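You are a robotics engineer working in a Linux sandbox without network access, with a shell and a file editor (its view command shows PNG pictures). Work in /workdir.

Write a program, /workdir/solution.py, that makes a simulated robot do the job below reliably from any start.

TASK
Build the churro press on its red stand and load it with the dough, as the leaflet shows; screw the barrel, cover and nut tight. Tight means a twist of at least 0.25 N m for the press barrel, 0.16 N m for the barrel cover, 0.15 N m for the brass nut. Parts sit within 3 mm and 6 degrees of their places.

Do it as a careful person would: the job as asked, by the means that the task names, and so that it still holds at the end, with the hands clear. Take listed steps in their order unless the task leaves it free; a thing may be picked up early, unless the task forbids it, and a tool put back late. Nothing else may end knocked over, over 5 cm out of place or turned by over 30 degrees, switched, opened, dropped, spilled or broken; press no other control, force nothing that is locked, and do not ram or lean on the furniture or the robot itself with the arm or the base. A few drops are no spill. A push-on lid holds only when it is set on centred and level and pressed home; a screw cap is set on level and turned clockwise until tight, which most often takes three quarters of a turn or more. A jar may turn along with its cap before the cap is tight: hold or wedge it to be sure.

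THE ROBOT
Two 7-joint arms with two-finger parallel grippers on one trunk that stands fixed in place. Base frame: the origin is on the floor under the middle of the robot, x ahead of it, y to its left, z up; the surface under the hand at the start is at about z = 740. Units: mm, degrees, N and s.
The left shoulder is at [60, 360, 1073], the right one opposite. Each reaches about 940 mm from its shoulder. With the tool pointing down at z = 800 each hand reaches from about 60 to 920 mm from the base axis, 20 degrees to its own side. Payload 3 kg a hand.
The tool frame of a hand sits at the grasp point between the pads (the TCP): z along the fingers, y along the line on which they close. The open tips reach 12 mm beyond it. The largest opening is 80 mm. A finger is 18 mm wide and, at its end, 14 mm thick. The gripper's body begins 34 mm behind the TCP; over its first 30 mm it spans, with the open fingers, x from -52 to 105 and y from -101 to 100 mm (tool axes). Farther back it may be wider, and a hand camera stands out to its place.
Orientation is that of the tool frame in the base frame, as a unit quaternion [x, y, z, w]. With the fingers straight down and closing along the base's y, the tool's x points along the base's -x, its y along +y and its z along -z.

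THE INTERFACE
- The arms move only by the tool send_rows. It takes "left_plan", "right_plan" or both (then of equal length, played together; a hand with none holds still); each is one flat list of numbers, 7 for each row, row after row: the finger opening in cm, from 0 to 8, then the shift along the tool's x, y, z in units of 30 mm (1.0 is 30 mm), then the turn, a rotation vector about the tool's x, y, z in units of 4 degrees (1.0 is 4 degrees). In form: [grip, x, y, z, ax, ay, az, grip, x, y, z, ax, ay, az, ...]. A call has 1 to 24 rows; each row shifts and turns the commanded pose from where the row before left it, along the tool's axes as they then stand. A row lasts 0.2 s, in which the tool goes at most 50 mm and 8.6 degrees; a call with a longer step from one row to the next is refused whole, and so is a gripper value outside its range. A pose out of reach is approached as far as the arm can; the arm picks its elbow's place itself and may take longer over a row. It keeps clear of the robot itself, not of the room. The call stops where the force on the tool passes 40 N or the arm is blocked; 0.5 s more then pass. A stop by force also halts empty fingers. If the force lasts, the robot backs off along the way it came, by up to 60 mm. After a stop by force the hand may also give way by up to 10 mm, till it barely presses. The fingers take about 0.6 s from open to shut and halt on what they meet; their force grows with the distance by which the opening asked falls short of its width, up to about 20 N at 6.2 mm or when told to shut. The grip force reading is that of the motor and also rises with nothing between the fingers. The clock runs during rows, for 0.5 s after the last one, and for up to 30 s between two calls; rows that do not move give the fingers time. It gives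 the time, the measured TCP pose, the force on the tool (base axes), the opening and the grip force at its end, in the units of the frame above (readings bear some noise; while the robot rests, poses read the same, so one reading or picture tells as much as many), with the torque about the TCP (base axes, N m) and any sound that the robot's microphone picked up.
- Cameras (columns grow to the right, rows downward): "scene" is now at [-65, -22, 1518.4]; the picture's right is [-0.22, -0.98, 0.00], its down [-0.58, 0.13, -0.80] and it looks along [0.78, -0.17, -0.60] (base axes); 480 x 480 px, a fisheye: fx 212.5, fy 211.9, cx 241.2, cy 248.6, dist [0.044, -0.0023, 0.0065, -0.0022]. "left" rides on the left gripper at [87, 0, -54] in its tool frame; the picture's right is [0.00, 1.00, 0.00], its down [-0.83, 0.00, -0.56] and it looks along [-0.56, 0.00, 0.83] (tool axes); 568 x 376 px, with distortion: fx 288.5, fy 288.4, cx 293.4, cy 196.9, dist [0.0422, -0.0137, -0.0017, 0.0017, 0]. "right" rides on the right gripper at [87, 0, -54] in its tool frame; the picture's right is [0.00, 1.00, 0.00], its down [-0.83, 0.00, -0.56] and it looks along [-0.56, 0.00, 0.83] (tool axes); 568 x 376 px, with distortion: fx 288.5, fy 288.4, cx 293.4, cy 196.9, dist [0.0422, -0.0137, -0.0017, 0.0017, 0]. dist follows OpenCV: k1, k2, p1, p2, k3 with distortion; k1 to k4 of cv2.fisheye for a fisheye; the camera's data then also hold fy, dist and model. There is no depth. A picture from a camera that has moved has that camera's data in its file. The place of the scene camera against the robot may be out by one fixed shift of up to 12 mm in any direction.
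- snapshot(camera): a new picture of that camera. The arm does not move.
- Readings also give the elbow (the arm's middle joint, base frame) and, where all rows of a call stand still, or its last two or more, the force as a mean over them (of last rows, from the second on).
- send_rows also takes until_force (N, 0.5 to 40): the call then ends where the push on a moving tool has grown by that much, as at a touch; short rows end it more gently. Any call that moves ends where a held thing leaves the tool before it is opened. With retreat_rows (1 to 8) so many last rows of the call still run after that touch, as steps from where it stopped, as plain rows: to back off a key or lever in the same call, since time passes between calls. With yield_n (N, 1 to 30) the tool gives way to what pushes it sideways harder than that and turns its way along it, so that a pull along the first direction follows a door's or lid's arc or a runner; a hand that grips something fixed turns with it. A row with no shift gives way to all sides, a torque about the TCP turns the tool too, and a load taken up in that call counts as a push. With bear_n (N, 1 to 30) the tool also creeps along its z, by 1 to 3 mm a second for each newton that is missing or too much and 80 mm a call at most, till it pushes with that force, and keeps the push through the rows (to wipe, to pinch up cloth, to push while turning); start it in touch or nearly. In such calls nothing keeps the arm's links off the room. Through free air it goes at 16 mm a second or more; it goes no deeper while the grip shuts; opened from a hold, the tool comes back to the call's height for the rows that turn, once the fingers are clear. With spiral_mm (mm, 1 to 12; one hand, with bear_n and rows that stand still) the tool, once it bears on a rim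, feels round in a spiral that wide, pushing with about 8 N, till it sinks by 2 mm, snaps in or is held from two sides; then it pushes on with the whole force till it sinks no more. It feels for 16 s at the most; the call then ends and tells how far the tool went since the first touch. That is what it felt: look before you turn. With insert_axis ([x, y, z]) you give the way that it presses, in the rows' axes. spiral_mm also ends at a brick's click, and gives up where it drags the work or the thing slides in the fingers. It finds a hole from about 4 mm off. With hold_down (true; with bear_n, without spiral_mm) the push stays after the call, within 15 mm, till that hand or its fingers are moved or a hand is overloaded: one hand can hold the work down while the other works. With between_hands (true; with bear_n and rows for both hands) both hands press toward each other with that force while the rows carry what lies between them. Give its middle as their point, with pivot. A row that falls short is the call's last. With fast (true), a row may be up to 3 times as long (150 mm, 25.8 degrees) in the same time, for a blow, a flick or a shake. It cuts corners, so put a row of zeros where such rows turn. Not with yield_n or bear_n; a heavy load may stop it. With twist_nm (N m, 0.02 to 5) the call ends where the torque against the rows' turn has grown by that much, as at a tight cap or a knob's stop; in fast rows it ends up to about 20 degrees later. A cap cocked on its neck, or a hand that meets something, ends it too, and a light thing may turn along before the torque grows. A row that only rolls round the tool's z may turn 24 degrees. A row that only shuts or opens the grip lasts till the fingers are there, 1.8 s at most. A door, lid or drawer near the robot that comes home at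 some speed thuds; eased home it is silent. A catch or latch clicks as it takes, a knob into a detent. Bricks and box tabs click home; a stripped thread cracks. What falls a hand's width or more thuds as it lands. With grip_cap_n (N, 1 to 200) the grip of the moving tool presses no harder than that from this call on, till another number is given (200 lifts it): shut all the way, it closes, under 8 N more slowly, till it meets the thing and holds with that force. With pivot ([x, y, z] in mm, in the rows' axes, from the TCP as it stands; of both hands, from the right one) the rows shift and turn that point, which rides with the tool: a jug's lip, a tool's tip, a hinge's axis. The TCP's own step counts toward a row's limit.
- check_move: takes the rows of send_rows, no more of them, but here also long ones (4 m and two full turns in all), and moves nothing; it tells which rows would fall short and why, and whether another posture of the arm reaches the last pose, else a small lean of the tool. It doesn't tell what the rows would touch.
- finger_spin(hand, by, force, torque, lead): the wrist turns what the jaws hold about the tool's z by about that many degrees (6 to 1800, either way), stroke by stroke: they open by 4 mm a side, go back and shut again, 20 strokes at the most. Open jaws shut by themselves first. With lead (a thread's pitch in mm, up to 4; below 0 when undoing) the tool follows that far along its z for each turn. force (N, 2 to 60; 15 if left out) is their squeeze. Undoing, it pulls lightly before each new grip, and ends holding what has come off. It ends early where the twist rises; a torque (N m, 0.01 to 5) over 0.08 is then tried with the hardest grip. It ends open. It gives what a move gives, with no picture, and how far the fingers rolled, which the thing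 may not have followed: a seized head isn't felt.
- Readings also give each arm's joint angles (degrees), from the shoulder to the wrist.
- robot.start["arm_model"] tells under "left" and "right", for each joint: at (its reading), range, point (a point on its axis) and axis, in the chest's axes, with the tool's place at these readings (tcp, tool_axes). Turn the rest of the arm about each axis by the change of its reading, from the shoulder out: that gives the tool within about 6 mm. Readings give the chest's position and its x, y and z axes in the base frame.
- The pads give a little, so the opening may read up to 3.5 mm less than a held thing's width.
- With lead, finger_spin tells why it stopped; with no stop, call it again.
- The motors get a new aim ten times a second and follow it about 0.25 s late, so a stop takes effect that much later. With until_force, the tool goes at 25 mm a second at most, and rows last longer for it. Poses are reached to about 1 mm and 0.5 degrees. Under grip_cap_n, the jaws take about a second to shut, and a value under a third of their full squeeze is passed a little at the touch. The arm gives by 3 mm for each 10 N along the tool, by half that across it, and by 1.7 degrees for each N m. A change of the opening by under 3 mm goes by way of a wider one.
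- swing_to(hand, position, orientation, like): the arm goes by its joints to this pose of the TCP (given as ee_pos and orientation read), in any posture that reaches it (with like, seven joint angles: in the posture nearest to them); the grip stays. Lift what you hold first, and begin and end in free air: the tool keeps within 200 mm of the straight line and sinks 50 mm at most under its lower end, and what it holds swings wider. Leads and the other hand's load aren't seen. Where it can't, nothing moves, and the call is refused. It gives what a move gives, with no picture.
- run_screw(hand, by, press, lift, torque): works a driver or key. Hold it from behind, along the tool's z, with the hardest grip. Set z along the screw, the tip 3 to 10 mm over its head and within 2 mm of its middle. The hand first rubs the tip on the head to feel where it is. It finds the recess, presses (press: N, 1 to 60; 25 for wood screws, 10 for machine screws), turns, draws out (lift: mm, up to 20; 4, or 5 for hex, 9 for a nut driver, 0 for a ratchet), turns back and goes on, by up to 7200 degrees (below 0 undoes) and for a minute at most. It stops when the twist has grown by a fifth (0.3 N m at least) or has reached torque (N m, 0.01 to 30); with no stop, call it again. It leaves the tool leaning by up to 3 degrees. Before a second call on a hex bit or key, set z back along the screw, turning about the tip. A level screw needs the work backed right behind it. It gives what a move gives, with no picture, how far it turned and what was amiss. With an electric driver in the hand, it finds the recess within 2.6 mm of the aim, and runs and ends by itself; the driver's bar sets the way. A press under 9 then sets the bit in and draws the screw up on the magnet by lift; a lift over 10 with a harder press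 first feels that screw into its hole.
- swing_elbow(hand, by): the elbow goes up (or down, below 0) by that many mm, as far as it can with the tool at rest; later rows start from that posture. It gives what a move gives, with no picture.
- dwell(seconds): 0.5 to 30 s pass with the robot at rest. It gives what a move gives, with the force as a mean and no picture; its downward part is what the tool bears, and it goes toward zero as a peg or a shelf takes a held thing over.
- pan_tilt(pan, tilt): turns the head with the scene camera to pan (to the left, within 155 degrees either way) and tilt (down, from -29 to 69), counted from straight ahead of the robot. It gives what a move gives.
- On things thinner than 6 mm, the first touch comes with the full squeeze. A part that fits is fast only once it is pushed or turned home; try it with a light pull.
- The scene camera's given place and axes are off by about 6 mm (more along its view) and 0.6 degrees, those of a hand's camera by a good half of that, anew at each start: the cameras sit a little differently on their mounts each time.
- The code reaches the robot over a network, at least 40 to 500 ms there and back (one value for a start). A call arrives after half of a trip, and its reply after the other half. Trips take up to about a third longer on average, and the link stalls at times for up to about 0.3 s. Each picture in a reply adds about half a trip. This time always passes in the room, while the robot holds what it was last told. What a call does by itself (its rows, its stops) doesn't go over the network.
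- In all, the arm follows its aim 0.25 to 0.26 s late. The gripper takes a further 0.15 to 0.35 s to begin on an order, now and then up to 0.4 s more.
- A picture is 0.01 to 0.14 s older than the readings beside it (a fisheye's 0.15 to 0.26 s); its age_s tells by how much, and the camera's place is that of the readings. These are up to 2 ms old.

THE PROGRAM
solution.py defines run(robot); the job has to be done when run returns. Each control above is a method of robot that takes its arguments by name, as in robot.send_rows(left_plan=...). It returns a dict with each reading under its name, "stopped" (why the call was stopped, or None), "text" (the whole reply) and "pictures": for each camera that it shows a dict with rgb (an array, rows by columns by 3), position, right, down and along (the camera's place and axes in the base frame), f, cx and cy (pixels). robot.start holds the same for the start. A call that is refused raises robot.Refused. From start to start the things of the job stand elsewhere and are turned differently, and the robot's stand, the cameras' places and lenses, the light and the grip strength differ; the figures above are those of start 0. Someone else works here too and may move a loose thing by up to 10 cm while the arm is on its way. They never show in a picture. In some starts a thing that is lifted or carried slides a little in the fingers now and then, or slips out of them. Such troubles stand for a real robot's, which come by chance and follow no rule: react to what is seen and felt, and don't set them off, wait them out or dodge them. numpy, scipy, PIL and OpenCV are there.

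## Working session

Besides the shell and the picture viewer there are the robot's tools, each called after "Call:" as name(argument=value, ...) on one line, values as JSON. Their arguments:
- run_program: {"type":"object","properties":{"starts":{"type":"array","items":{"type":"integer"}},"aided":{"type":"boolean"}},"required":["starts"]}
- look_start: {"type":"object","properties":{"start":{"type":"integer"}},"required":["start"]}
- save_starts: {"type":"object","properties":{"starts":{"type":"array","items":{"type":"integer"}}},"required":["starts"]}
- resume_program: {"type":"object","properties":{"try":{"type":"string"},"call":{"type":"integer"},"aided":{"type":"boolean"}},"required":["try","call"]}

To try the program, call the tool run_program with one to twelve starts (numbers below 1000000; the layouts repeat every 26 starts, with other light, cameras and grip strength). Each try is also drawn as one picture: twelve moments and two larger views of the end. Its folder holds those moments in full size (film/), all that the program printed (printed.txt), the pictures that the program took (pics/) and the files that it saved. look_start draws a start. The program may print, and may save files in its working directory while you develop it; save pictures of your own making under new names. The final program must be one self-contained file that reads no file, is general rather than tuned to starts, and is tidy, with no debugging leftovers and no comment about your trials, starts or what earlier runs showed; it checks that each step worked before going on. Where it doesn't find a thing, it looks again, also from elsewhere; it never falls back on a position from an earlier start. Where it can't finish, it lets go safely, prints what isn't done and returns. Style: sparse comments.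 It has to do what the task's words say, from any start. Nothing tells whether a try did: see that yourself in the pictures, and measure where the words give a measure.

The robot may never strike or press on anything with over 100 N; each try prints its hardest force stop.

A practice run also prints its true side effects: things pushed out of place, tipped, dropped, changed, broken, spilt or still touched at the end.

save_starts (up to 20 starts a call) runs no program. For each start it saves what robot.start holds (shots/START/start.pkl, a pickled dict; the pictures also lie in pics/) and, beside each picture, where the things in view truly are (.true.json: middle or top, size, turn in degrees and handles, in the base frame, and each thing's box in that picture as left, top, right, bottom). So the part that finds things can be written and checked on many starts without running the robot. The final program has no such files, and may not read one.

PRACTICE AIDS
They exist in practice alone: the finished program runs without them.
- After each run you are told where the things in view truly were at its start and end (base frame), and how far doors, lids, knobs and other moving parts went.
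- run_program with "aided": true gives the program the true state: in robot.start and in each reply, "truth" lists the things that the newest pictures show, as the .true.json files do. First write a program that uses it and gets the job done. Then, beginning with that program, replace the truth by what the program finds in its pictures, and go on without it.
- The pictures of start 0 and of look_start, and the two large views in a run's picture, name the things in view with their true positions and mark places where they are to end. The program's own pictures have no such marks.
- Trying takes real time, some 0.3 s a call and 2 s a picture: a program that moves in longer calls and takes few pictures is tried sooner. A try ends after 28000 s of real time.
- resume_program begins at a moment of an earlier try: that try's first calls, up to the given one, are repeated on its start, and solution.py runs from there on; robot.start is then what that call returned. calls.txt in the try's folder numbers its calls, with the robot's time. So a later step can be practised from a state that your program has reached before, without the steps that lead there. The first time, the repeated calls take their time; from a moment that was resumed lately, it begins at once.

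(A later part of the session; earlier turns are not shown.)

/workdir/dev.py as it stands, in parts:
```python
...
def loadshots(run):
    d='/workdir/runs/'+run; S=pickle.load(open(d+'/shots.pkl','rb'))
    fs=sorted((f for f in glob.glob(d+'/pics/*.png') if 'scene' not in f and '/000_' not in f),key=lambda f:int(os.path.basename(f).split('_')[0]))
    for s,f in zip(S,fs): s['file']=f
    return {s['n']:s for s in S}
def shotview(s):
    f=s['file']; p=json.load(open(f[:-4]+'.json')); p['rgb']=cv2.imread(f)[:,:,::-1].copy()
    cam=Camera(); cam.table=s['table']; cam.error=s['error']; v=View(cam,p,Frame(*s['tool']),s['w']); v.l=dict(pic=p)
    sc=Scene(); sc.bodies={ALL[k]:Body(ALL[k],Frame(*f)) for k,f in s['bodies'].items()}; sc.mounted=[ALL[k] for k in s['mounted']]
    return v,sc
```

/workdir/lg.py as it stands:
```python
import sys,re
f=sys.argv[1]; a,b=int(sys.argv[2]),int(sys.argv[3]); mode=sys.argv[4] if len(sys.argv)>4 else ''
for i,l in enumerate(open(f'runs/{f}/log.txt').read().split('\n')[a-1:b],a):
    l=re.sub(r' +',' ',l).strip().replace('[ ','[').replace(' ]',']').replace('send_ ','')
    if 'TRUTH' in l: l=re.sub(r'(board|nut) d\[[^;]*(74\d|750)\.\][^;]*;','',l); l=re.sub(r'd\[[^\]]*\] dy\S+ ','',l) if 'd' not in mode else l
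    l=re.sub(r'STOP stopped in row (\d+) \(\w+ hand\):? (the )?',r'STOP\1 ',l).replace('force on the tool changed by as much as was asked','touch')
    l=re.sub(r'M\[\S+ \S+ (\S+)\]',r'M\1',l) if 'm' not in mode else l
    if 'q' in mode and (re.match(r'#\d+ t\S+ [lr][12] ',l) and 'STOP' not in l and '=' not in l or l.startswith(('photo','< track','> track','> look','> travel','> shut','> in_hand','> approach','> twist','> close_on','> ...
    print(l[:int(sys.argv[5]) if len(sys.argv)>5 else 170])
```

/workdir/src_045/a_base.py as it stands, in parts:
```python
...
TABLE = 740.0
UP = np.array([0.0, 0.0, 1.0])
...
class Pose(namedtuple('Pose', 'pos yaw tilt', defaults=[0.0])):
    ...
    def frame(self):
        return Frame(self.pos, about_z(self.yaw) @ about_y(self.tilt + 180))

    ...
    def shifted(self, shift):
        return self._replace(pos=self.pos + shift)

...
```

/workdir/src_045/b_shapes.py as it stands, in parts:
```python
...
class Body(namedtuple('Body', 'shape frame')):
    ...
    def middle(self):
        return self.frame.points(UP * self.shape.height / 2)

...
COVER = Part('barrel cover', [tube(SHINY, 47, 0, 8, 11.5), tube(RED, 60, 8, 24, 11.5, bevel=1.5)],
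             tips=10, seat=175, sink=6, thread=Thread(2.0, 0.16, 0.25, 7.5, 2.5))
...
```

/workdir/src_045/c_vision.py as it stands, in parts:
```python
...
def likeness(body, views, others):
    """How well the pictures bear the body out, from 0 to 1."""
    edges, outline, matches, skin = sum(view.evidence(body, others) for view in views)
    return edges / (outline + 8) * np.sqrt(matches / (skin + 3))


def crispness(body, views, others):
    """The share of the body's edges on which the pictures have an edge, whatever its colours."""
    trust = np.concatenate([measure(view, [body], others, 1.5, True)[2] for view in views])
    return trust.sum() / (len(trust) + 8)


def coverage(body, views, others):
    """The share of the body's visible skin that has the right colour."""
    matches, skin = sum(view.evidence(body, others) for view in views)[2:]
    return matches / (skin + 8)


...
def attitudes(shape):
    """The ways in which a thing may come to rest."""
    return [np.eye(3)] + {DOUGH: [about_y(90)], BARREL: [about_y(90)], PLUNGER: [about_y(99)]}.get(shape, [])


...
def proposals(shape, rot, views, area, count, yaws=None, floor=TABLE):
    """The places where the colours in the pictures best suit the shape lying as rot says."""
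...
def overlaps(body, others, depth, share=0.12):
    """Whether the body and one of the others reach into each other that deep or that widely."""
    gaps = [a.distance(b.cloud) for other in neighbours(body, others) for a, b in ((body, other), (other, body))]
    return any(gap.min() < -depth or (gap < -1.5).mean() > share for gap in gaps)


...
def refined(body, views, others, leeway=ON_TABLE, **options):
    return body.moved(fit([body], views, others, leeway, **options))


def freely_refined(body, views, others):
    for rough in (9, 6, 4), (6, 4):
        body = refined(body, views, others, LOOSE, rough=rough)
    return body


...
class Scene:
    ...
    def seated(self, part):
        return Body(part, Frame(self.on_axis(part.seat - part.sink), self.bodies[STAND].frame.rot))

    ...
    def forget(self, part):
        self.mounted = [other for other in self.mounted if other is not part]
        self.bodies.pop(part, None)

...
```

View /workdir/view.png

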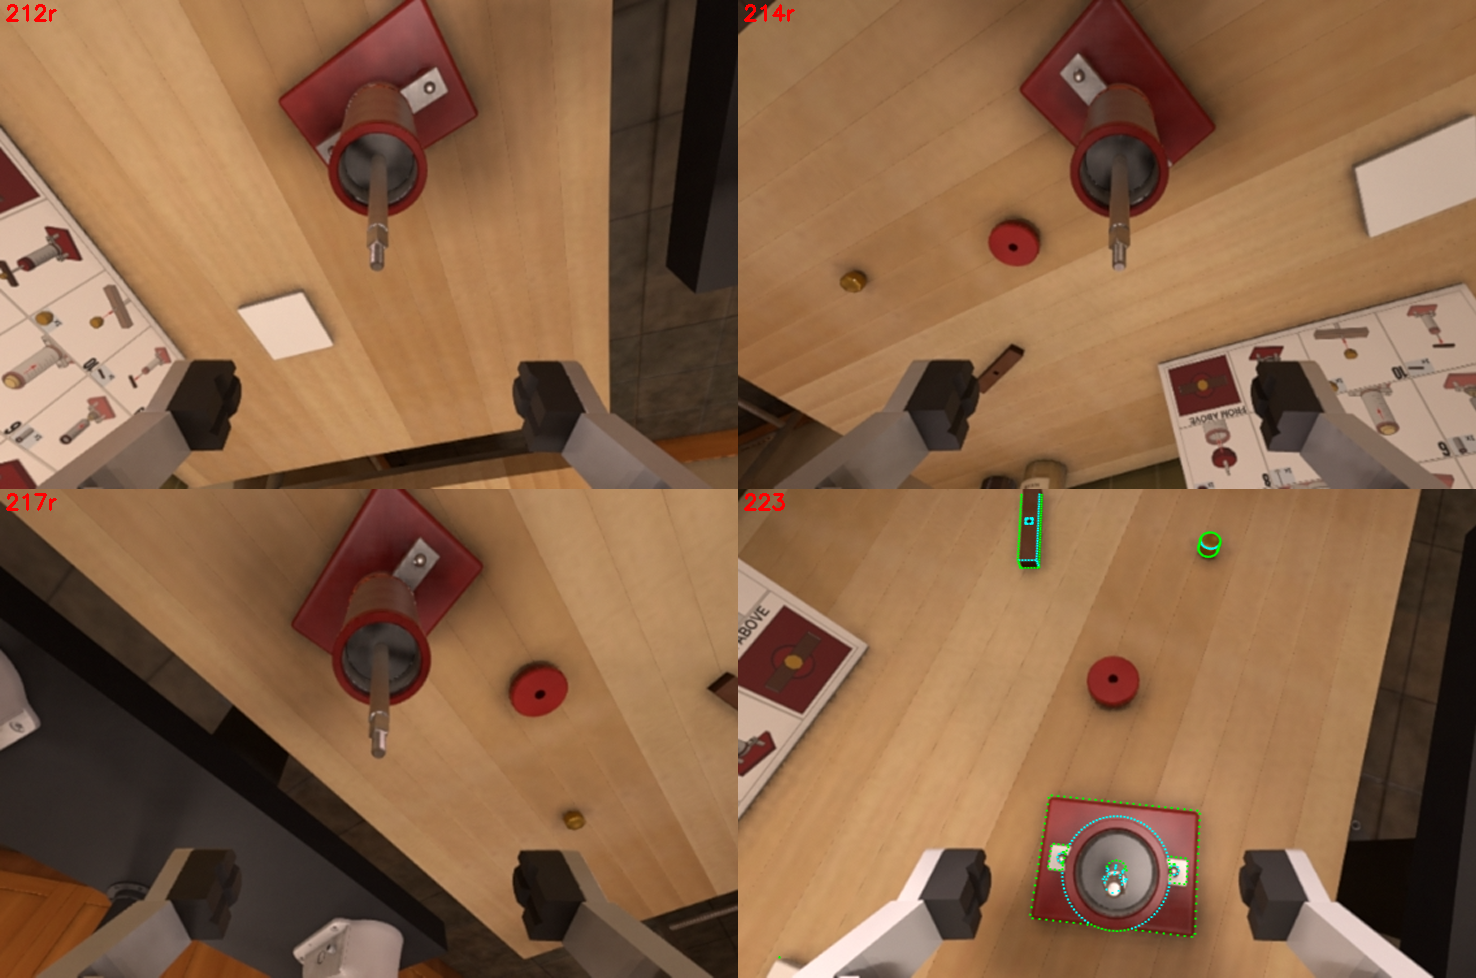

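```bash
cd /workdir && export OMP_NUM_THREADS=1 OPENBLAS_NUM_THREADS=1 && cat t_perch.py; cat > t_97.py <<'E'
from dev import *
S=loadshots('046_start97')
vs=[shotview(S[n]) for n in (212,214,217)]
views=[v for v,_ in vs]; sc=vs[-1][1]
part=COVER
sc.forget(part)
place, others = sc.seated(part), sc.others()
area = place.middle[:2] + [[-40 - part.size], [40 + part.size]]
trials = [place, place.shifted(UP * min(part.sink, 6))] + [
    body for rot, floor in product(attitudes(part), np.linspace(TABLE + part.seat, sc.top, 3))
    for _, body in proposals(part, rot, views, area, 1, floor=floor)]
trials = [freely_refined(refined(body, views, others), views, others) for body in trials]
for b in [place]+trials: print(b.middle-place.middle,b.frame.lean,likeness(b,views,others),crispness(b,views,others),coverage(b,views,others),overlaps(b,others,8,1))
E
python t_97.py
```

```text
from dev import *
import re
for run in sys.argv[1:]:
    S=loadshots(run); log=open(f'runs/{run}/log.txt').read(); k=0
    for m in re.finditer(r'(EXTRA|> inspect) ([a-z ]+?) *\n',log):
        ns=[int(x) for x in re.findall(r'photo #(\d+)',log[m.end():])[:3]]; part=ALL[m[2]]
        k+=1
        if k>int(os.environ.get('N',99)): break
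        V=[shotview(S[n])[0] for n in ns]; T={t['name'].split()[-1]:t for n in ns for t in S[n]['truth']}
        for p in [part]+([STEPS[STEPS.index(part)+1]] if m[1]=='EXTRA' else []):
            sc=shotview(S[ns[-1]])[1]; t0=time.time(); sc.find_on_press(p,V); b=sc.bodies.get(p); t=[t for kk,t in T.items() if SH.get(kk) is p]
            pl=sc.seated(p).middle
            print(run[4:],ns[0],m[1][-7:],p.name.split()[-1],'->','MOUNTED' if p in sc.mounted else b and '%s l%.1f A%.2f'%((b.middle-pl).round(1),b.frame.lean,agreement(b,V,sc.others(p))),'| true',t and ((t[0]['centre']-pl).round(1),t[0]['tilt']),'%.0fs'%(time.time()-t0))
[0. 0. 0.] 0.004181103976418523 0.16133927623583927 0.2979384 0.5165919993879609 False
[  0.01   0.93 -10.93] 15.180481870929933 0.52314881141447 0.70544076 0.43091240510117584 False
[ -0.01   0.94 -10.89] 15.099346985523152 0.5256773921183276 0.7069862 0.43171987569922865 False
[-23.39  25.77   1.4 ] 7.9760343503369455 0.06945667447590606 0.17333357 0.3559039808948588 False
[-22.71 -51.89  41.45] 10.290895481860046 0.027036324493007503 0.109986395 0.2236696355286447 False
[ 68.85  23.55 107.58] 4.647366459729876 0.05230495463761886 0.17555673 0.16488695213322266 False
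```

```bash
cd /workdir && cat runs/046_start79/printed.txt; grep -n "! step" runs/046_start79/log.txt; cat runs/046_start89/printed.txt;  grep -n "! step" runs/046_start89/log.txt
```

```text
press barrel: the press barrel has shifted in the fingers
press barrel: tight at 0.48 N m
barrel cover: tight at 0.51 N m
brass nut: the brass nut slipped out of the fingers
brass nut: the brass nut is not where it was
brass nut: the brass nut does not go into its place
brass nut: the brass nut is not where it was
brass nut: the brass nut slipped out of the fingers
brass nut: the brass nut does not go into its place
brass nut: the brass nut does not go into its place
brass nut: the brass nut slipped out of the fingers
gave up on this step: brass nut. Not done: brass nut
t=1414 calls=608 cpu=99
320:! step the press barrel has shifted in the fingers
812:! step the brass nut slipped out of the fingers
899:! step the brass nut is not where it was
1037:! step the brass nut does not go into its place
1076:! step the brass nut is not where it was
1174:! step the brass nut slipped out of the fingers
1303:! step the brass nut does not go into its place
1384:! step the brass nut does not go into its place
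press barrel: tight at 0.43 N m
barrel cover: the right arm was held up: out of reach
barrel cover: the right arm was held up: out of reach
barrel cover: the right arm was held up: out of reach
barrel cover: the right arm was held up: out of reach
barrel cover: the right arm was held up: out of reach
barrel cover: tight at 0.44 N m
brass nut: tight at 0.18 N m
The press is built, loaded and screwed tight.
t=1004 calls=488 cpu=108
606:! step the right arm was held up: out of reach
```

```bash
cd /workdir && python lg.py 046_start79 785 1080 qd 200 | grep -v "^#.* swing\|^> photog\|^> let_go\|^> free_h" | cut -c1-200 | head -150
```

```text
> mount brass nut
> take brass nut
#327 t797.7 l17 ([363.4 -197.5 788.3] y-30.0 t0.4) F[0. 0.3 -0.4] M0.01 w49.6
TRUTH collar d[1.5 -0.9 -0.] dy1 T[694. -27. 799.] y-7 t0; nozzle d[1.5 -0.9 -0.] dy0 T[694. -27. 815.] y-170 t0; roll d[3.5 -0.9 -0.] dy0 T[692. -27. 851.] y43 t0; handle d[0.5 -0.9 0.] dy0 T[695. -2
< approach Move(0.1 left ([362.3 -198.4 755.5] y-30.0 t0.0) o49 None)
#331 t803.5 l8 ([361.3 -199.5 754.9] y-30.0 t0.0) F[0.2 -0.8 0.3] M0.01 w49.6 until_force=7
#333 t806.9 l5 ([362.6 -198.5 790.3] y-30.0 t0.0) F[0.1 0.1 -1.1] M-0.03 w24.0
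< take left
> insert left
#334 t809.5 l19 ([487.7 -132.9 895.9] y3.4 t-0.3) F[0.5 -0.2 -0.5] M-0.03 w0.0 STOP8 held thing left the tool; the commanded pose is now the measured one
! travel the brass nut slipped out of the fingers
! approach the brass nut slipped out of the fingers
! insert the brass nut slipped out of the fingers
! mount the brass nut slipped out of the fingers
! step the brass nut slipped out of the fingers
> recover brass nut
#336 t812.9 l5 ([486.5 -134.1 934.9] y3.2 t-0.2) F[-0.1 0.6 0.9] M-0.01 w13.0
> inspect brass nut
#337 t816.1 l11 ([696.1 -30.2 1090.4] y68.5 t-0.1) F[0.6 0.3 -0.4] M0.01 w79.8
#340 t822.3 l16 ([695.8 -27.8 1091.] y-31.4 t0.1) F[0.2 0. 0.2] M-0.02 w79.8
#343 t828.5 l16 ([695.7 -27.4 1090.9] y-131.1 t0.3) F[-0.8 -0.9 0.2] M0.01 w79.8
> find_on_press brass nut []
< confirm False
< inspect False
TRUTH collar d[1.4 -1.1 -0.] dy1 T[694. -27. 799.] y-7 t0; nozzle d[1.4 -1.1 -0.] dy0 T[694. -27. 815.] y-170 t0; roll d[3.4 -1.1 -0.] dy0 T[692. -27. 851.] y43 t0; handle d[0.4 -1.1 0.1] dy0 T[695. -
> survey
> scan [[430 440 1120 0 15] [430 130 1120 0 15] [660 90 1080 25 0] [680 470 1080 -35 0]] []
#346 t837.3 l20 ([429.3 440.4 1120.5] y-0.1 t14.7) F[-0.1 0.6 0.3] M-0.02 w79.8
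#349 t842.0 l9 ([427.2 128.9 1119.8] y-0.1 t15.2) F[0.7 -0.1 0.1] M-0.02 w79.8
#352 t846.7 l8 ([658.9 91.5 1081.1] y24.8 t-0.0) F[-0.5 -0.5 -0.1] M-0.02 w79.8
#355 t851.6 l11 ([681.4 471.2 1080.2] y-35.1 t0.4) F[0.1 0. -0.8] M0.01 w79.8
#358 t855.8 l8 ([450.2 520.3 1098.2] y-0.2 t0.1) F[-0.6 0. 0.1] M0.01 w79.8
#360 t858.7 r4 ([428.9 -440.3 1119.] y0.2 t14.9) F[0.6 -0.8 -0.2] M0.00 w79.9
#363 t863.2 r9 ([430.2 -129. 1120.8] y0.2 t14.9) F[-1.2 0.1 -0.4] M0.02 w79.9
#366 t867.9 r8 ([659.7 -88.9 1079.2] y-24.8 t0.0) F[-0.6 -0.5 -0.2] M-0.02 w79.9
#369 t872.8 r11 ([678.2 -469.5 1079.5] y35.0 t0.0) F[0.2 -0.1 0.4] M0.01 w79.9
> find brass nut [] least=0.52
< find True
TRUTH collar d[1.4 -1.1 -0.] dy1 T[694. -27. 799.] y-7 t0; nozzle d[1.4 -1.1 -0.] dy0 T[694. -27. 815.] y-170 t0; roll d[3.4 -1.1 -0.] dy0 T[692. -27. 851.] y43 t0; handle d[0.4 -1.1 0.1] dy0 T[695. -
> step brass nut
> mount brass nut
> take brass nut
#372 t881.0 r18 ([432.4 -145.8 791.] y149.9 t0.0) F[0.3 0.1 0.3] M0.01 w48.8
> find brass nut [] [[270. -331.1]
[617.8 39.8]]
< find False
! look the brass nut is not where it was
TRUTH collar d[1.4 -1.1 -0.] dy1 T[694. -27. 799.] y-7 t0; nozzle d[1.4 -1.1 -0.] dy0 T[694. -27. 815.] y-170 t0; roll d[3.4 -1.1 -0.] dy0 T[692. -27. 851.] y43 t0; handle d[0.4 -1.1 0.1] dy0 T[695. -
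! approach the brass nut is not where it was
! take the brass nut is not where it was
! mount the brass nut is not where it was
! step the brass nut is not where it was
> recover brass nut
#376 t886.4 r5 ([432.3 -145.5 829.8] y149.7 t0.0) F[0.2 0.4 -0.2] M-0.02 w61.8
> inspect brass nut
#377 t890.5 r15 ([695.4 -28.4 1091.4] y127.5 t0.0) F[0.4 0.3 0.] M0.01 w79.9
#379 t895.1 r16 ([695.5 -28.2 1090.4] y27.5 t0.2) F[0.3 0.3 -0.8] M0.03 w79.9
#382 t901.3 r16 ([695.2 -27.2 1090.8] y-72.5 t0.2) F[-0.5 0.3 -0.5] M-0.01 w79.9
> find_on_press brass nut []
< confirm False
< inspect False
TRUTH roll d[3.1 -0.9 -0.] dy0 T[692. -27. 851.] y43 t0; handle d[0.1 -0.9 0.1] dy0 T[695. -27. 995.] y151 t0;
> survey
> scan [[430 440 1120 0 15] [430 130 1120 0 15] [660 90 1080 25 0] [680 470 1080 -35 0]] []
#385 t909.0 r15 ([449.9 -520.3 1101.] y-0.2 t0.0) F[0.4 0. 0.3] M-0.02 w79.9
#387 t912.2 l4 ([430. 439.7 1121.] y-0.0 t14.8) F[0.1 0.1 -0.3] M0.03 w79.8
#390 t916.7 l9 ([429.3 131.1 1120.7] y-0.0 t14.9) F[-0.5 -0.1 -0.3] M-0.01 w79.8
#393 t921.4 l8 ([660.4 90.9 1078.5] y25.1 t0.1) F[-0.4 1.1 0.] M0.04 w79.8
#396 t926.2 l11 ([680.7 471.2 1079.1] y-34.7 t0.1) F[-0.2 0.1 -1.1] M0.03 w79.8
#399 t930.5 l8 ([450. 519.8 1098.9] y0.0 t-0.2) F[-0.4 0.9 -0.7] M-0.02 w79.8
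#401 t933.3 r4 ([430.2 -438.6 1119.3] y0.0 t14.8) F[0.5 -0.4 -0.1] M-0.01 w79.9
#404 t937.9 r9 ([429.9 -131.2 1118.9] y-0.0 t14.9) F[0.5 0.2 -0.2] M-0.01 w79.9
#407 t942.5 r8 ([662.1 -89.3 1080.3] y-25.1 t0.1) F[0.8 0.1 0.3] M-0.03 w79.9
#410 t947.6 r11 ([679.2 -469.6 1080.8] y35.0 t-0.2) F[-0.3 -0.7 0.2] M-0.01 w79.9
> find brass nut [] least=0.52
< find True
TRUTH roll d[3.1 -0.9 -0.] dy0 T[692. -27. 851.] y43 t0; handle d[0.1 -0.9 0.1] dy0 T[695. -27. 995.] y151 t0;
> step brass nut
> mount brass nut
> take brass nut
#413 t954.2 r14 ([432.4 -144.9 789.8] y15.1 t0.0) F[0.8 -0.5 0.3] M-0.04 w49.0
TRUTH roll d[3.1 -0.9 -0.] dy0 T[692. -27. 851.] y43 t0; handle d[0.1 -0.9 0.1] dy0 T[695. -27. 995.] y151 t0; nut d[1.4 1.5 -3.] dy0 T[432. -147. 752.] y153 t86;
< approach Move(0.2 right ([433.4 -145.5 755.5] y15.0 t0.0) o49 None)
#417 t960.2 r8 ([433. -145.8 755.7] y15.1 t-0.0) F[-0.4 -0.1 -0.1] M0.02 w49.0 until_force=7
#419 t964.0 r5 ([432.3 -144.2 790.5] y15.1 t-0.0) F[-0.1 -0.2 -0.5] M-0.03 w26.3
< take right
> insert right
#420 t970.2 r24 ([584.6 -77.6 1028.1] y127.3 t0.2) F[0.4 -0.2 -0.2] M0.01 w26.3
#421 t973.8 r14 ([696.2 -27.3 1053.1] y209.5 t0.1) F[-0.3 -0.1 0.6] M0.02 w26.1
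TRUTH roll d[2.8 -0.9 -0.] dy0 T[692. -27. 851.] y43 t0; handle d[-0.2 -0.9 0.] dy1 T[695. -27. 995.] y151 t0; nut d[-1. -1.7 -3.7] dy0 T[696. -26. 1048.] y-5 t87;
< approach Move(0.3 right ([695.2 -27.6 1023.5] y210.0 t-0.0) o38 -70)
> lower Move(0.3 right ([695.2 -27.6 1023.5] y210.0 t-0.0) o38 -70)
#425 t979.4 r14 ([696. -26.7 1030.9] y210.1 t0.0) F[0.2 -0.9 0.] M0.01 w26.1 until_force=4 STOP7 touch; the commanded pose now l
#426 t981.1 r10 ([696. -27.5 1031.1] y210.1 t0.0) F[-0.7 0. 0.5] M-0.03 w26.1 until_force=4 STOP4 touch; the commanded pose now l
#428 t999.1 r4 ([697.5 -25.9 1030.5] y209.5 t0.2) F[-0.4 0.2 7.3] M-0.01 w26.1 bear_n=6 spiral_mm=3.5 the right tool went since the first touch: [1.6, 1.5, -0.1]
< lower False
#429 t1000.8 r4 ([697.8 -25.2 1047.4] y210.1 t0.0) F[0.6 0.4 -0.9] M-0.01 w26.1
TRUTH roll d[2.6 -0.8 -0.] dy0 T[692. -27. 851.] y44 t0; handle d[0.6 -0.8 0.] dy1 T[694. -27. 995.] y151 t0; nut d[-0.4 -2. -3.3] dy0 T[695. -26. 1048.] y-4 t87;
#433 t1006.4 r6 ([694.8 -27.3 1051.5] y219.9 t0.1) F[0.5 0. -0.1] M0.00 w26.1
TRUTH stand d[-1.4 0.7 -0.5] dy0 T[695. -27. 772.] y174 t0; roll d[2.4 -0.7 -0.] dy0 T[692. -27. 851.] y44 t0; handle d[0.4 -0.7 0.] dy1 T[694. -27. 995.] y151 t0; nut d[-0.6 -2.6 -2.2] dy0 T[695. -25
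< approach Move(0.3 right ([694.8 -27.4 1023.5] y220.0 t-0.0) o38 -70)
> lower Move(0.3 right ([694.8 -27.4 1023.5] y220.0 t-0.0) o38 -70)
#437 t1011.7 r14 ([695.8 -27.4 1031.2] y219.9 t0.1) F[0.3 -0.6 -0.2] M-0.02 w26.1 until_force=4 STOP6 touch; the commanded pose now l
#438 t1013.3 r10 ([694.7 -27.6 1031.] y219.9 t0.1) F[-0.3 -0.6 0.2] M-0.02 w26.1 until_force=4 STOP3 touch; the commanded pose now l
#439 t1014.8 r10 ([695. -27.4 1031.] y219.9 t0.1) F[-0.5 -0.2 0.1] M-0.03 w26.1 until_force=4 STOP3 touch; the commanded pose now l
#441 t1032.8 r4 ([694. -25.4 1030.8] y220.7 t0.1) F[0.1 -0.1 4.4] M0.00 w26.1 bear_n=6 spiral_mm=3.5 the right tool went since the first touch: [-1.1, 1.6, -0.1]
< lower False
#442 t1034.5 r4 ([693.6 -26.5 1047.4] y220.2 t-0.0) F[-1.1 -0.6 -0.4] M0.03 w26.1
! insert the brass nut does not go into its place
! mount the brass nut does not go into its place
! step the brass nut does not go into its place
> recover brass nut
> put_down right
#443 t1040.4 r24 ([525.1 55.9 986.2] y54.0 t0.2) F[0.3 0.3 0.7] M-0.01 w26.1
#444 t1044.7 r17 ([470.7 80.7 787.9] y-0.8 t-0.0) F[-1.1 -0.3 0.] M0.00 w26.1
TRUTH stand d[-1.4 0.7 -0.5] dy0 T[695. -27. 772.] y174 t0; roll d[2.4 -0.7 -0.] dy0 T[692. -27. 851.] y44 t0; handle d[0.4 -0.7 0.] dy1 T[694. -27. 995.] y151 t0; nut d[1.2 1.5 -3.] dy0 T[469. 78. 78
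< approach Move(-0.1 right ([469.5 80. 755.7] y0.0 t-0.0) o47 None)
#448 t1051.8 r14 ([469.2 80.2 755.7] y0.0 t0.1) F[0.2 -0.9 0.] M-0.01 w26.1 until_force=4 STOP14 touch; the commanded pose now
#449 t1053.2 r3 ([469.3 80.2 755.7] y0.0 t0.1) F[0.3 -0.2 -0.2] M0.00 w26.1 until_force=4 STOP3 touch; the commanded pose now l
#451 t1056.5 r5 ([469.1 79.5 787.8] y0.0 t0.1) F[0.5 0. -0.6] M0.00 w47.1
> step brass nut
> mount brass nut
> take brass nut
#452 t1063.0 r24 ([469.6 80.7 790.3] y164.9 t0.2) F[0.4 0.1 -0.2] M0.02 w49.1
> find brass nut [] [[284.3 -105.3]
[655.3 265.7]]
< find False
! look the brass nut is not where it was
TRUTH stand d[-1.4 0.7 -0.5] dy0 T[695. -27. 772.] y174 t0; roll d[2.4 -0.7 -0.] dy0 T[692. -27. 851.] y44 t0; handle d[0.4 -0.7 0.] dy1 T[694. -27. 995.] y151 t0;
! approach the brass nut is not where it was
! take the brass nut is not where it was
! mount the brass nut is not where it was
! step the brass nut is not where it was
> recover brass nut
```

```bash
cd /workdir && cat exp_drop.py; grep -H "slipped out" runs/*/printed.txt | sed 's/runs.//; s/.printed.txt//' | awk -F: '{print $1, $2}' | uniq -c | head -80; ls runs | wc -l
```

```text
def _drop_work(self):
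    self.get_bearings()
    rng = np.random.default_rng(int(self.link.now['left_ee_pos'][0] * 10))
    for part in rng.permutation(len(STEPS)):
        part = STEPS[part]
        try:
            arm = self.take(part, None)
            high = {COLLAR: 110, NOZZLE: 120, RING: 120, BARREL: 130, DOUGH: 210, PLUNGER: 210}.get(part, 300)
            h = rng.uniform(0.4, 1) * high
            here = arm.aim
            spots = self.plan.free_spots(part)
            spot = min(spots, key=lambda s: norm(s[:2] - here.pos[:2]))
            bottom = arm.load.moved(arm.frame).cloud[:, 2].min()
            goal = here._replace(pos=vec(spot[:2], here.pos[2] - bottom + TABLE + h))
            d = unit(vec(rng.normal(size=2), 0))
            self.travel(arm, goal.shifted(-d * 70))
            steps = line(arm.aim, goal.shifted(d * 40), speed=rng.uniform(15, 30))
            rows, w = [], span(arm.load) + 4
            arm.load = None
            self.scene.bodies.pop(part)
            arm.send(steps[:1])
            arm.jaws = w
            arm.send(steps[1:])
            self.link('dwell', seconds=1.5)
            arm.move(arm.aim.raised(40))
            r = self.link('snapshot', camera='scene')
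            t = [t for t in r.get('truth') or [] if _SH.get(t['name'].split()[-1]) is part]
            print('DROP', part.name, 'h%.0f' % h, goal.pos.round(), [(x['centre'], x['tilt']) for x in t])
            if t:
                self.scene.bodies[part] = resting(part, about_z(t[0]['yaw']) @ about_y(t[0]['tilt']), np.array(t[0]['centre']))
        except Trouble as e:
            print('trouble', part.name, e)
            self.free_hands()
    for arm in self.arms:
        arm.jaws = 80.0
        self.photographs(arm, [Pose(vec(x, arm.side * y, z), arm.side * yaw, tilt) for x, y, z, yaw, tilt in VIEWPOINTS[0]])


Job.work = _drop_work
      1 018_start24     raise Lost('the part slipped out of the fingers')
      1 018_start24 <run_path>.Lost
      1 021_start2 dough
      1 021_start2 plunger
      1 024_start12 dough
      1 024_start12 barrel cover
      1 024_start12 brass nut
      1 029_start11 nozzle collar
      1 029_start11 star nozzle
      1 029_start11 sealing ring
      1 029_start16 nozzle collar
      1 029_start5 nozzle collar
      1 029_start5 star nozzle
      1 029_start5 sealing ring
      1 029_start6 nozzle collar
      1 030_start11 nozzle collar
      1 030_start11 star nozzle
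      1 030_start11 sealing ring
      1 030_start11 press barrel
      1 030_start11 dough
      1 030_start11 plunger
      1 030_start11 barrel cover
      1 030_start11 handle
      1 030_start11 brass nut
      1 030_start16 nozzle collar
      2 030_start16 star nozzle
      1 030_start16 sealing ring
      1 030_start16 press barrel
      1 030_start16 dough
      1 030_start16 plunger
      1 030_start16 barrel cover
      1 030_start16 handle
      2 030_start16 brass nut
      2 030_start16 withdrawing
      1 030_start5 nozzle collar
      1 030_start5 star nozzle
      1 030_start5 sealing ring
      1 030_start5 press barrel
      1 030_start5 dough
      1 030_start5 plunger
      1 030_start6 nozzle collar
      1 030_start6 star nozzle
      1 030_start6 sealing ring
      1 030_start6 press barrel
      1 030_start6 dough
      1 030_start6 plunger
      1 030_start6 barrel cover
      1 030_start6 handle
      1 030_start6 brass nut
      1 031_start10 nozzle collar
      2 031_start10 sealing ring
      1 031_start18 nozzle collar
      1 031_start4 plunger
      1 031_start4 handle
      2 031_start8 nozzle collar
      1 045_start14 brass nut
      1 045_start64 star nozzle
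      3 046_start79 brass nut
      2 046_start81 star nozzle
      1 046_start81 plunger
      1 046_start84 brass nut
      1 046_start87 handle
      1 046_start97 barrel cover
      1 046_start98 dough
117
```

```bash
cd /workdir && python lg.py 046_start89 570 640 q 220
```

```text
#228 t474.5 r5 ([626.2 -34.5 800.8] y105.1 t49.9) F[-0.2 0.1 -1.1] M0.04 w58.5
< take right
> insert right
#229 t479.4 r20 ([763.7 -207.6 1061.4] y149.9 t50.0) F[1.1 0.3 -1.2] M-0.04 w58.5
> shifted_load <barrel cover [763.4 -207.4 1047.2] y47 l0.1>
TRUTH plunger T[763. -207. 948.] y-9 t0; 
< approach Move(1.3 right ([763.2 -207.6 941.2] y150.0 t49.9) o73 90)
> lower Move(1.3 right ([763.2 -207.6 941.2] y150.0 t49.9) o73 90)
#233 t488.3 r24 ([762.8 -207.6 950.5] y149.9 t50.0) F[-0.7 0.9 -0.3] M0.01 w58.5 until_force=4
#234 t490.3 r11 ([763. -207. 943.4] y149.9 t50.1) F[0.2 0.7 -0.7] M0.01 w58.5 until_force=4 STOP7 touch; the commanded pose now l
#235 t491.9 r6 ([762.9 -207.1 941.2] y149.9 t50.0) F[0.1 0.1 0.9] M-0.02 w58.5 until_force=4 STOP5 touch; the commanded pose now l
#236 t493.2 r4 ([762.9 -207.1 941.2] y149.9 t50.0) F[0. 0.4 0.4] M-0.04 w58.5 until_force=4 STOP3 touch; the commanded pose now l
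< lower True
> stroke right barrel cover 90
#238 t496.9 r11 ([763.1 -207.1 940.9] y90.4 t49.7) F[1.3 -0.3 -2.] M0.01 w58.5 twist_nm=0.25
< stroke False
> tighten barrel cover
> screw barrel cover 1.8e+03
> grip_to_turn barrel cover 30
> regrip Move(3.3 right ([762.8 -207.4 934.] y-60.0 t50.0) o73 -120) barrel cover
#239 t499.4 r23 ([761.5 -208.2 940.7] y77.6 t49.7) F[-0.3 1.5 0.9] M0.03 w72.6 right hand out of reach, approached as far as the arm can: row 5 (row 5: the arm is stretched; short by 2.0 mm and 8.0 degrees)
! regrip the right arm was held up: out of reach
! grip_to_turn the right arm was held up: out of reach
! screw the right arm was held up: out of reach
! tighten the right arm was held up: out of reach
! step the right arm was held up: out of reach
> recover barrel cover
> free_hands
> let_go right 85.6 1.06e+03
#241 t501.9 r8 ([759.5 -209.2 980.8] y77.7 t49.8) F[0.1 -0.5 0.] M0.00 w79.6 right hand out of reach, approached as far as the arm can: row 4 (row 4: the arm is stretched; short by 24.0 mm and 0.0 degrees)
! let_go the right arm was held up: out of reach
! free_hands the right arm was held up: out of reach
! recover the right arm was held up: out of reach
> recover barrel cover
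> free_hands
> let_go right 92.6 1.06e+03
#243 t503.9 r6 ([758. -210.1 1010.6] y77.7 t49.5) F[-0.3 -0.1 0.1] M-0.04 w79.6 right hand out of reach, approached as far as the arm can: row 3 (row 3: the arm is stretched; short by 12.0 mm and 0.0 degrees)
! let_go the right arm was held up: out of reach
! free_hands the right arm was held up: out of reach
! recover the right arm was held up: out of reach
> recover barrel cover
> free_hands
> let_go right 92.6 1.06e+03
#245 t505.7 r5 ([756.2 -210.3 1016.7] y77.8 t49.7) F[0.4 -0.9 0.4] M0.00 w79.6 right hand out of reach, approached as far as the arm can: row 2 (row 2: the arm is stretched; short by 11.0 mm and 0.0 degrees)
! let_go the right arm was held up: out of reach
! free_hands the right arm was held up: out of reach
! recover the right arm was held up: out of reach
> recover barrel cover
> free_hands
> let_go right 92.6 1.06e+03
#247 t507.6 r5 ([753.5 -210.5 1040.2] y78.0 t49.6) F[0.6 -0.2 -0.5] M-0.02 w79.6 right hand out of reach, approached as far as the arm can: row 3 (row 3: the arm is stretched; short by 9.0 mm and 0.0 degrees)
! let_go the right arm was held up: out of reach
! free_hands the right arm was held up: out of reach
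! recover the right arm was held up: out of reach
> recover barrel cover
> free_hands
```

```bash
cd /workdir && grep -H "^DROP" runs/*/printed.txt | sed 's/runs.//; s/.printed.txt//' | awk -F'DROP' '{print $2, $1}' | sort | cut -c1-140; for r in runs/04[56]_*; do grep -H "slipped\|shifted" $r/printed.txt | wc -l; done | tr '\n' ' '
```

```text
 barrel cover [-1.2 -0.4  0. ] 030_start11:
 barrel cover [-1.7 -0.2  0. ] 030_start6:
 barrel cover [-2.3 -1.8  0. ] 030_start16:
 barrel cover h142 [590.  60. 905.] [([620.0, 24.0, 752.0], 0)] 028_start3:
 barrel cover h197 [ 470. -180.  960.] [([500.0, -159.0, 752.0], 0)] 028_start17:
 barrel cover h208 [550.  60. 971.] [([575.0, 70.0, 752.0], 0)] 028_start0:
 barrel cover h259 [ 370. -120. 1020.] [([369.0, -142.0, 752.0], 0)] 028_start13:
 barrel cover h288 [ 710.   20. 1050.] [([690.0, -10.0, 752.0], 0)] 028_start9:
 brass nut [ 0.9 -0.1  0. ] 030_start6:
 brass nut [-0.5  0.9  0. ] 030_start16:
 brass nut [1.7 1.4 0. ] 030_start11:
 brass nut h132 [ 450. -140.  888.] [([431.0, -151.0, 750.0], 0)] 028_start13:
 brass nut h153 [ 410. -240.  908.] [([423.0, -286.0, 750.0], 0)] 028_start17:
 brass nut h175 [550.  40. 930.] [([575.0, 59.0, 750.0], 0)] 028_start3:
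 brass nut h191 [370.  60. 946.] [([395.0, 36.0, 750.0], 0)] 028_start0:
 brass nut h271 [ 370.   20. 1026.] [([362.0, 28.0, 750.0], 0)] 028_start9:
 dough [-2.5 -4.9  0. ] 030_start6:
 dough [0.3 0.8 0. ] 030_start11:
 dough [3.4 2.1 0. ] 030_start16:
 dough [3.5 6.6 0. ] 030_start5:
 dough h134 [450. -40. 932.] [([466.0, -14.0, 769.0], 0)] 028_start13:
 dough h138 [370.  80. 935.] [([378.0, 69.0, 769.0], 0)] 028_start7:
 dough h193 [590.  40. 989.] [([611.0, 23.0, 769.0], 0)] 028_start17:
 dough h206 [ 430.  200. 1004.] [([430.0, 547.0, 762.0], 90)] 028_start9:
 dough h99 [430. 280. 897.] [([448.0, 286.0, 769.0], 0)] 028_start3:
 handle [-0.   0.5  0. ] 030_start16:
 handle [-0.2  2.8  0. ] 030_start11:
 handle [1.5 0.1 0. ] 030_start6:
 handle h184 [ 370. -100.  938.] [([352.0, -102.0, 747.0], 0)] 028_start17:
 handle h190 [390. -60. 945.] [([431.0, -67.0, 747.0], 0)] 028_start7:
 handle h190 [450. 180. 945.] [([470.0, 178.0, 747.0], 0)] 028_start3:
 handle h229 [410.  60. 983.] [([414.0, 64.0, 755.0], 8)] 028_start9:
 handle h298 [ 470. -140. 1053.] [([517.0, -93.0, 747.0], 180)] 028_start13:
 nozzle collar [ 0.6 -0.6  0. ] 030_start16:
 nozzle collar [ 2.4 -3.1  0. ] 029_start6:
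 nozzle collar [-0.6  1.3  0. ] 029_start5:
 nozzle collar [-4.  -1.2  0. ] 029_start16:
 nozzle collar [0.4 0.7 0. ] 030_start5:
 nozzle collar [0.6 0.1 0. ] 030_start11:
 nozzle collar [0.6 0.4 0. ] 029_start11:
 nozzle collar [0.8 0.3 0. ] 030_start6:
 nozzle collar h102 [490. 160. 868.] [([474.0, 139.0, 753.0], 0)] 028_start9:
 nozzle collar h47 [410.   0. 813.] [([408.0, -35.0, 753.0], 0)] 028_start17:
 nozzle collar h61 [ 550. -180.  827.] [([551.0, -176.0, 753.0], 0)] 028_start13:
 nozzle collar h64 [550. 140. 829.] [([545.0, 107.0, 753.0], 0)] 028_start3:
 nozzle collar h70 [530. 300. 838.] [([538.0, 309.0, 753.0], 0)] 028_start7:
 nozzle collar h91 [ 510. -220.  857.] [([531.0, -235.0, 753.0], 0)] 028_start0:
 plunger [ 0.1 -0.7  0. ] 030_start16:
 plunger [-0.9  2.6  0. ] 030_start11:
 plunger [-2.1  0.2  0. ] 030_start6:
 plunger [2.2 1.8 0. ] 030_start5:
 plunger h109 [490. -40. 965.] [([474.0, -63.0, 808.0], 0)] 028_start0:
 plunger h154 [ 370.  -60. 1009.] [([542.0, 186.0, 14.0], 100)] 028_start7:
 plunger h172 [ 550.  140. 1028.] [([571.0, 135.0, 808.0], 0)] 028_start9:
 plunger h201 [ 450. -240. 1057.] [([460.0, -273.0, 808.0], 0)] 028_start13:
 plunger h86 [370.   0. 942.] [([365.0, 20.0, 808.0], 0)] 028_start3:
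 plunger h92 [550. -60. 948.] [([525.0, -143.0, 769.0], 85)] 028_start17:
 press barrel [ 0.1 -1.7  0. ] 030_start5:
 press barrel [-0.  2.  0.] 030_start11:
 press barrel [-2.2 -0.3  0. ] 030_start16:
 press barrel [0.6 0.6 0. ] 030_start6:
 press barrel h103 [710.  60. 932.] [([718.0, 20.0, 797.0], 0)] 028_start3:
 press barrel h121 [470. 180. 950.] [([479.0, 187.0, 797.0], 0)] 028_start13:
 press barrel h73 [490. 240. 903.] [([503.0, 229.0, 797.0], 0)] 028_start0:
 press barrel h74 [470. 140. 902.] [([465.0, 141.0, 797.0], 0)] 028_start17:
 press barrel h77 [ 390. -140.  907.] [([386.0, -189.0, 770.0], 89)] 028_start7:
 press barrel h94 [370. 240. 923.] [([401.0, 210.0, 797.0], 0)] 028_start9:
 sealing ring [ 0.9 -9.5  0. ] 030_start5:
 sealing ring [2.  1.4 0. ] 030_start16:
 sealing ring [4.2 2.1 0. ] 029_start5:
 sealing ring [4.7 1.1 0. ] 029_start11:
 sealing ring [5.  6.3 0. ] 030_start11:
 sealing ring [7.1 6.9 0. ] 030_start6:
 sealing ring h51 [490.  60. 805.] [([501.0, 59.0, 743.0], 0)] 028_start3:
 sealing ring h56 [510. 300. 809.] [([499.0, 257.0, 743.0], 0)] 028_start9:
 sealing ring h68 [370.  80. 821.] [([384.0, 79.0, 743.0], 0)] 028_start13:
 sealing ring h69 [390. 120. 821.] [([417.0, 146.0, 743.0], 0)] 028_start0:
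 sealing ring h70 [470. 200. 823.] [([448.0, 163.0, 743.0], 0)] 028_start7:
 sealing ring h94 [550. 300. 848.] [([581.0, 270.0, 743.0], 0)] 028_start17:
 star nozzle [ 8.9 -6.5  0. ] 029_start11:
 star nozzle [-2.9  1.7  0. ] 030_start11:
 star nozzle [5.6 2.9 0. ] 030_start5:
 star nozzle [8.6 2.2 0. ] 029_start5:
 star nozzle [9.5 6.5 0. ] 030_start6:
 star nozzle h117 [430. 120. 874.] [([403.0, 126.0, 747.0], 0)] 028_start9:
 star nozzle h53 [530.  80. 811.] [([540.0, 93.0, 747.0], 0)] 028_start13:
 star nozzle h58 [610. -20. 816.] [([615.0, 5.0, 747.0], 0)] 028_start0:
 star nozzle h76 [510. 160. 834.] [([474.0, 157.0, 756.0], 40)] 028_start3:
 star nozzle h83 [370. 260. 842.] [([382.0, 255.0, 747.0], 0)] 028_start7:
1 0 0 0 0 0 0 2 0 0 0 0 0 4 3 2 0 1 0 0 0 0 2 1 
```

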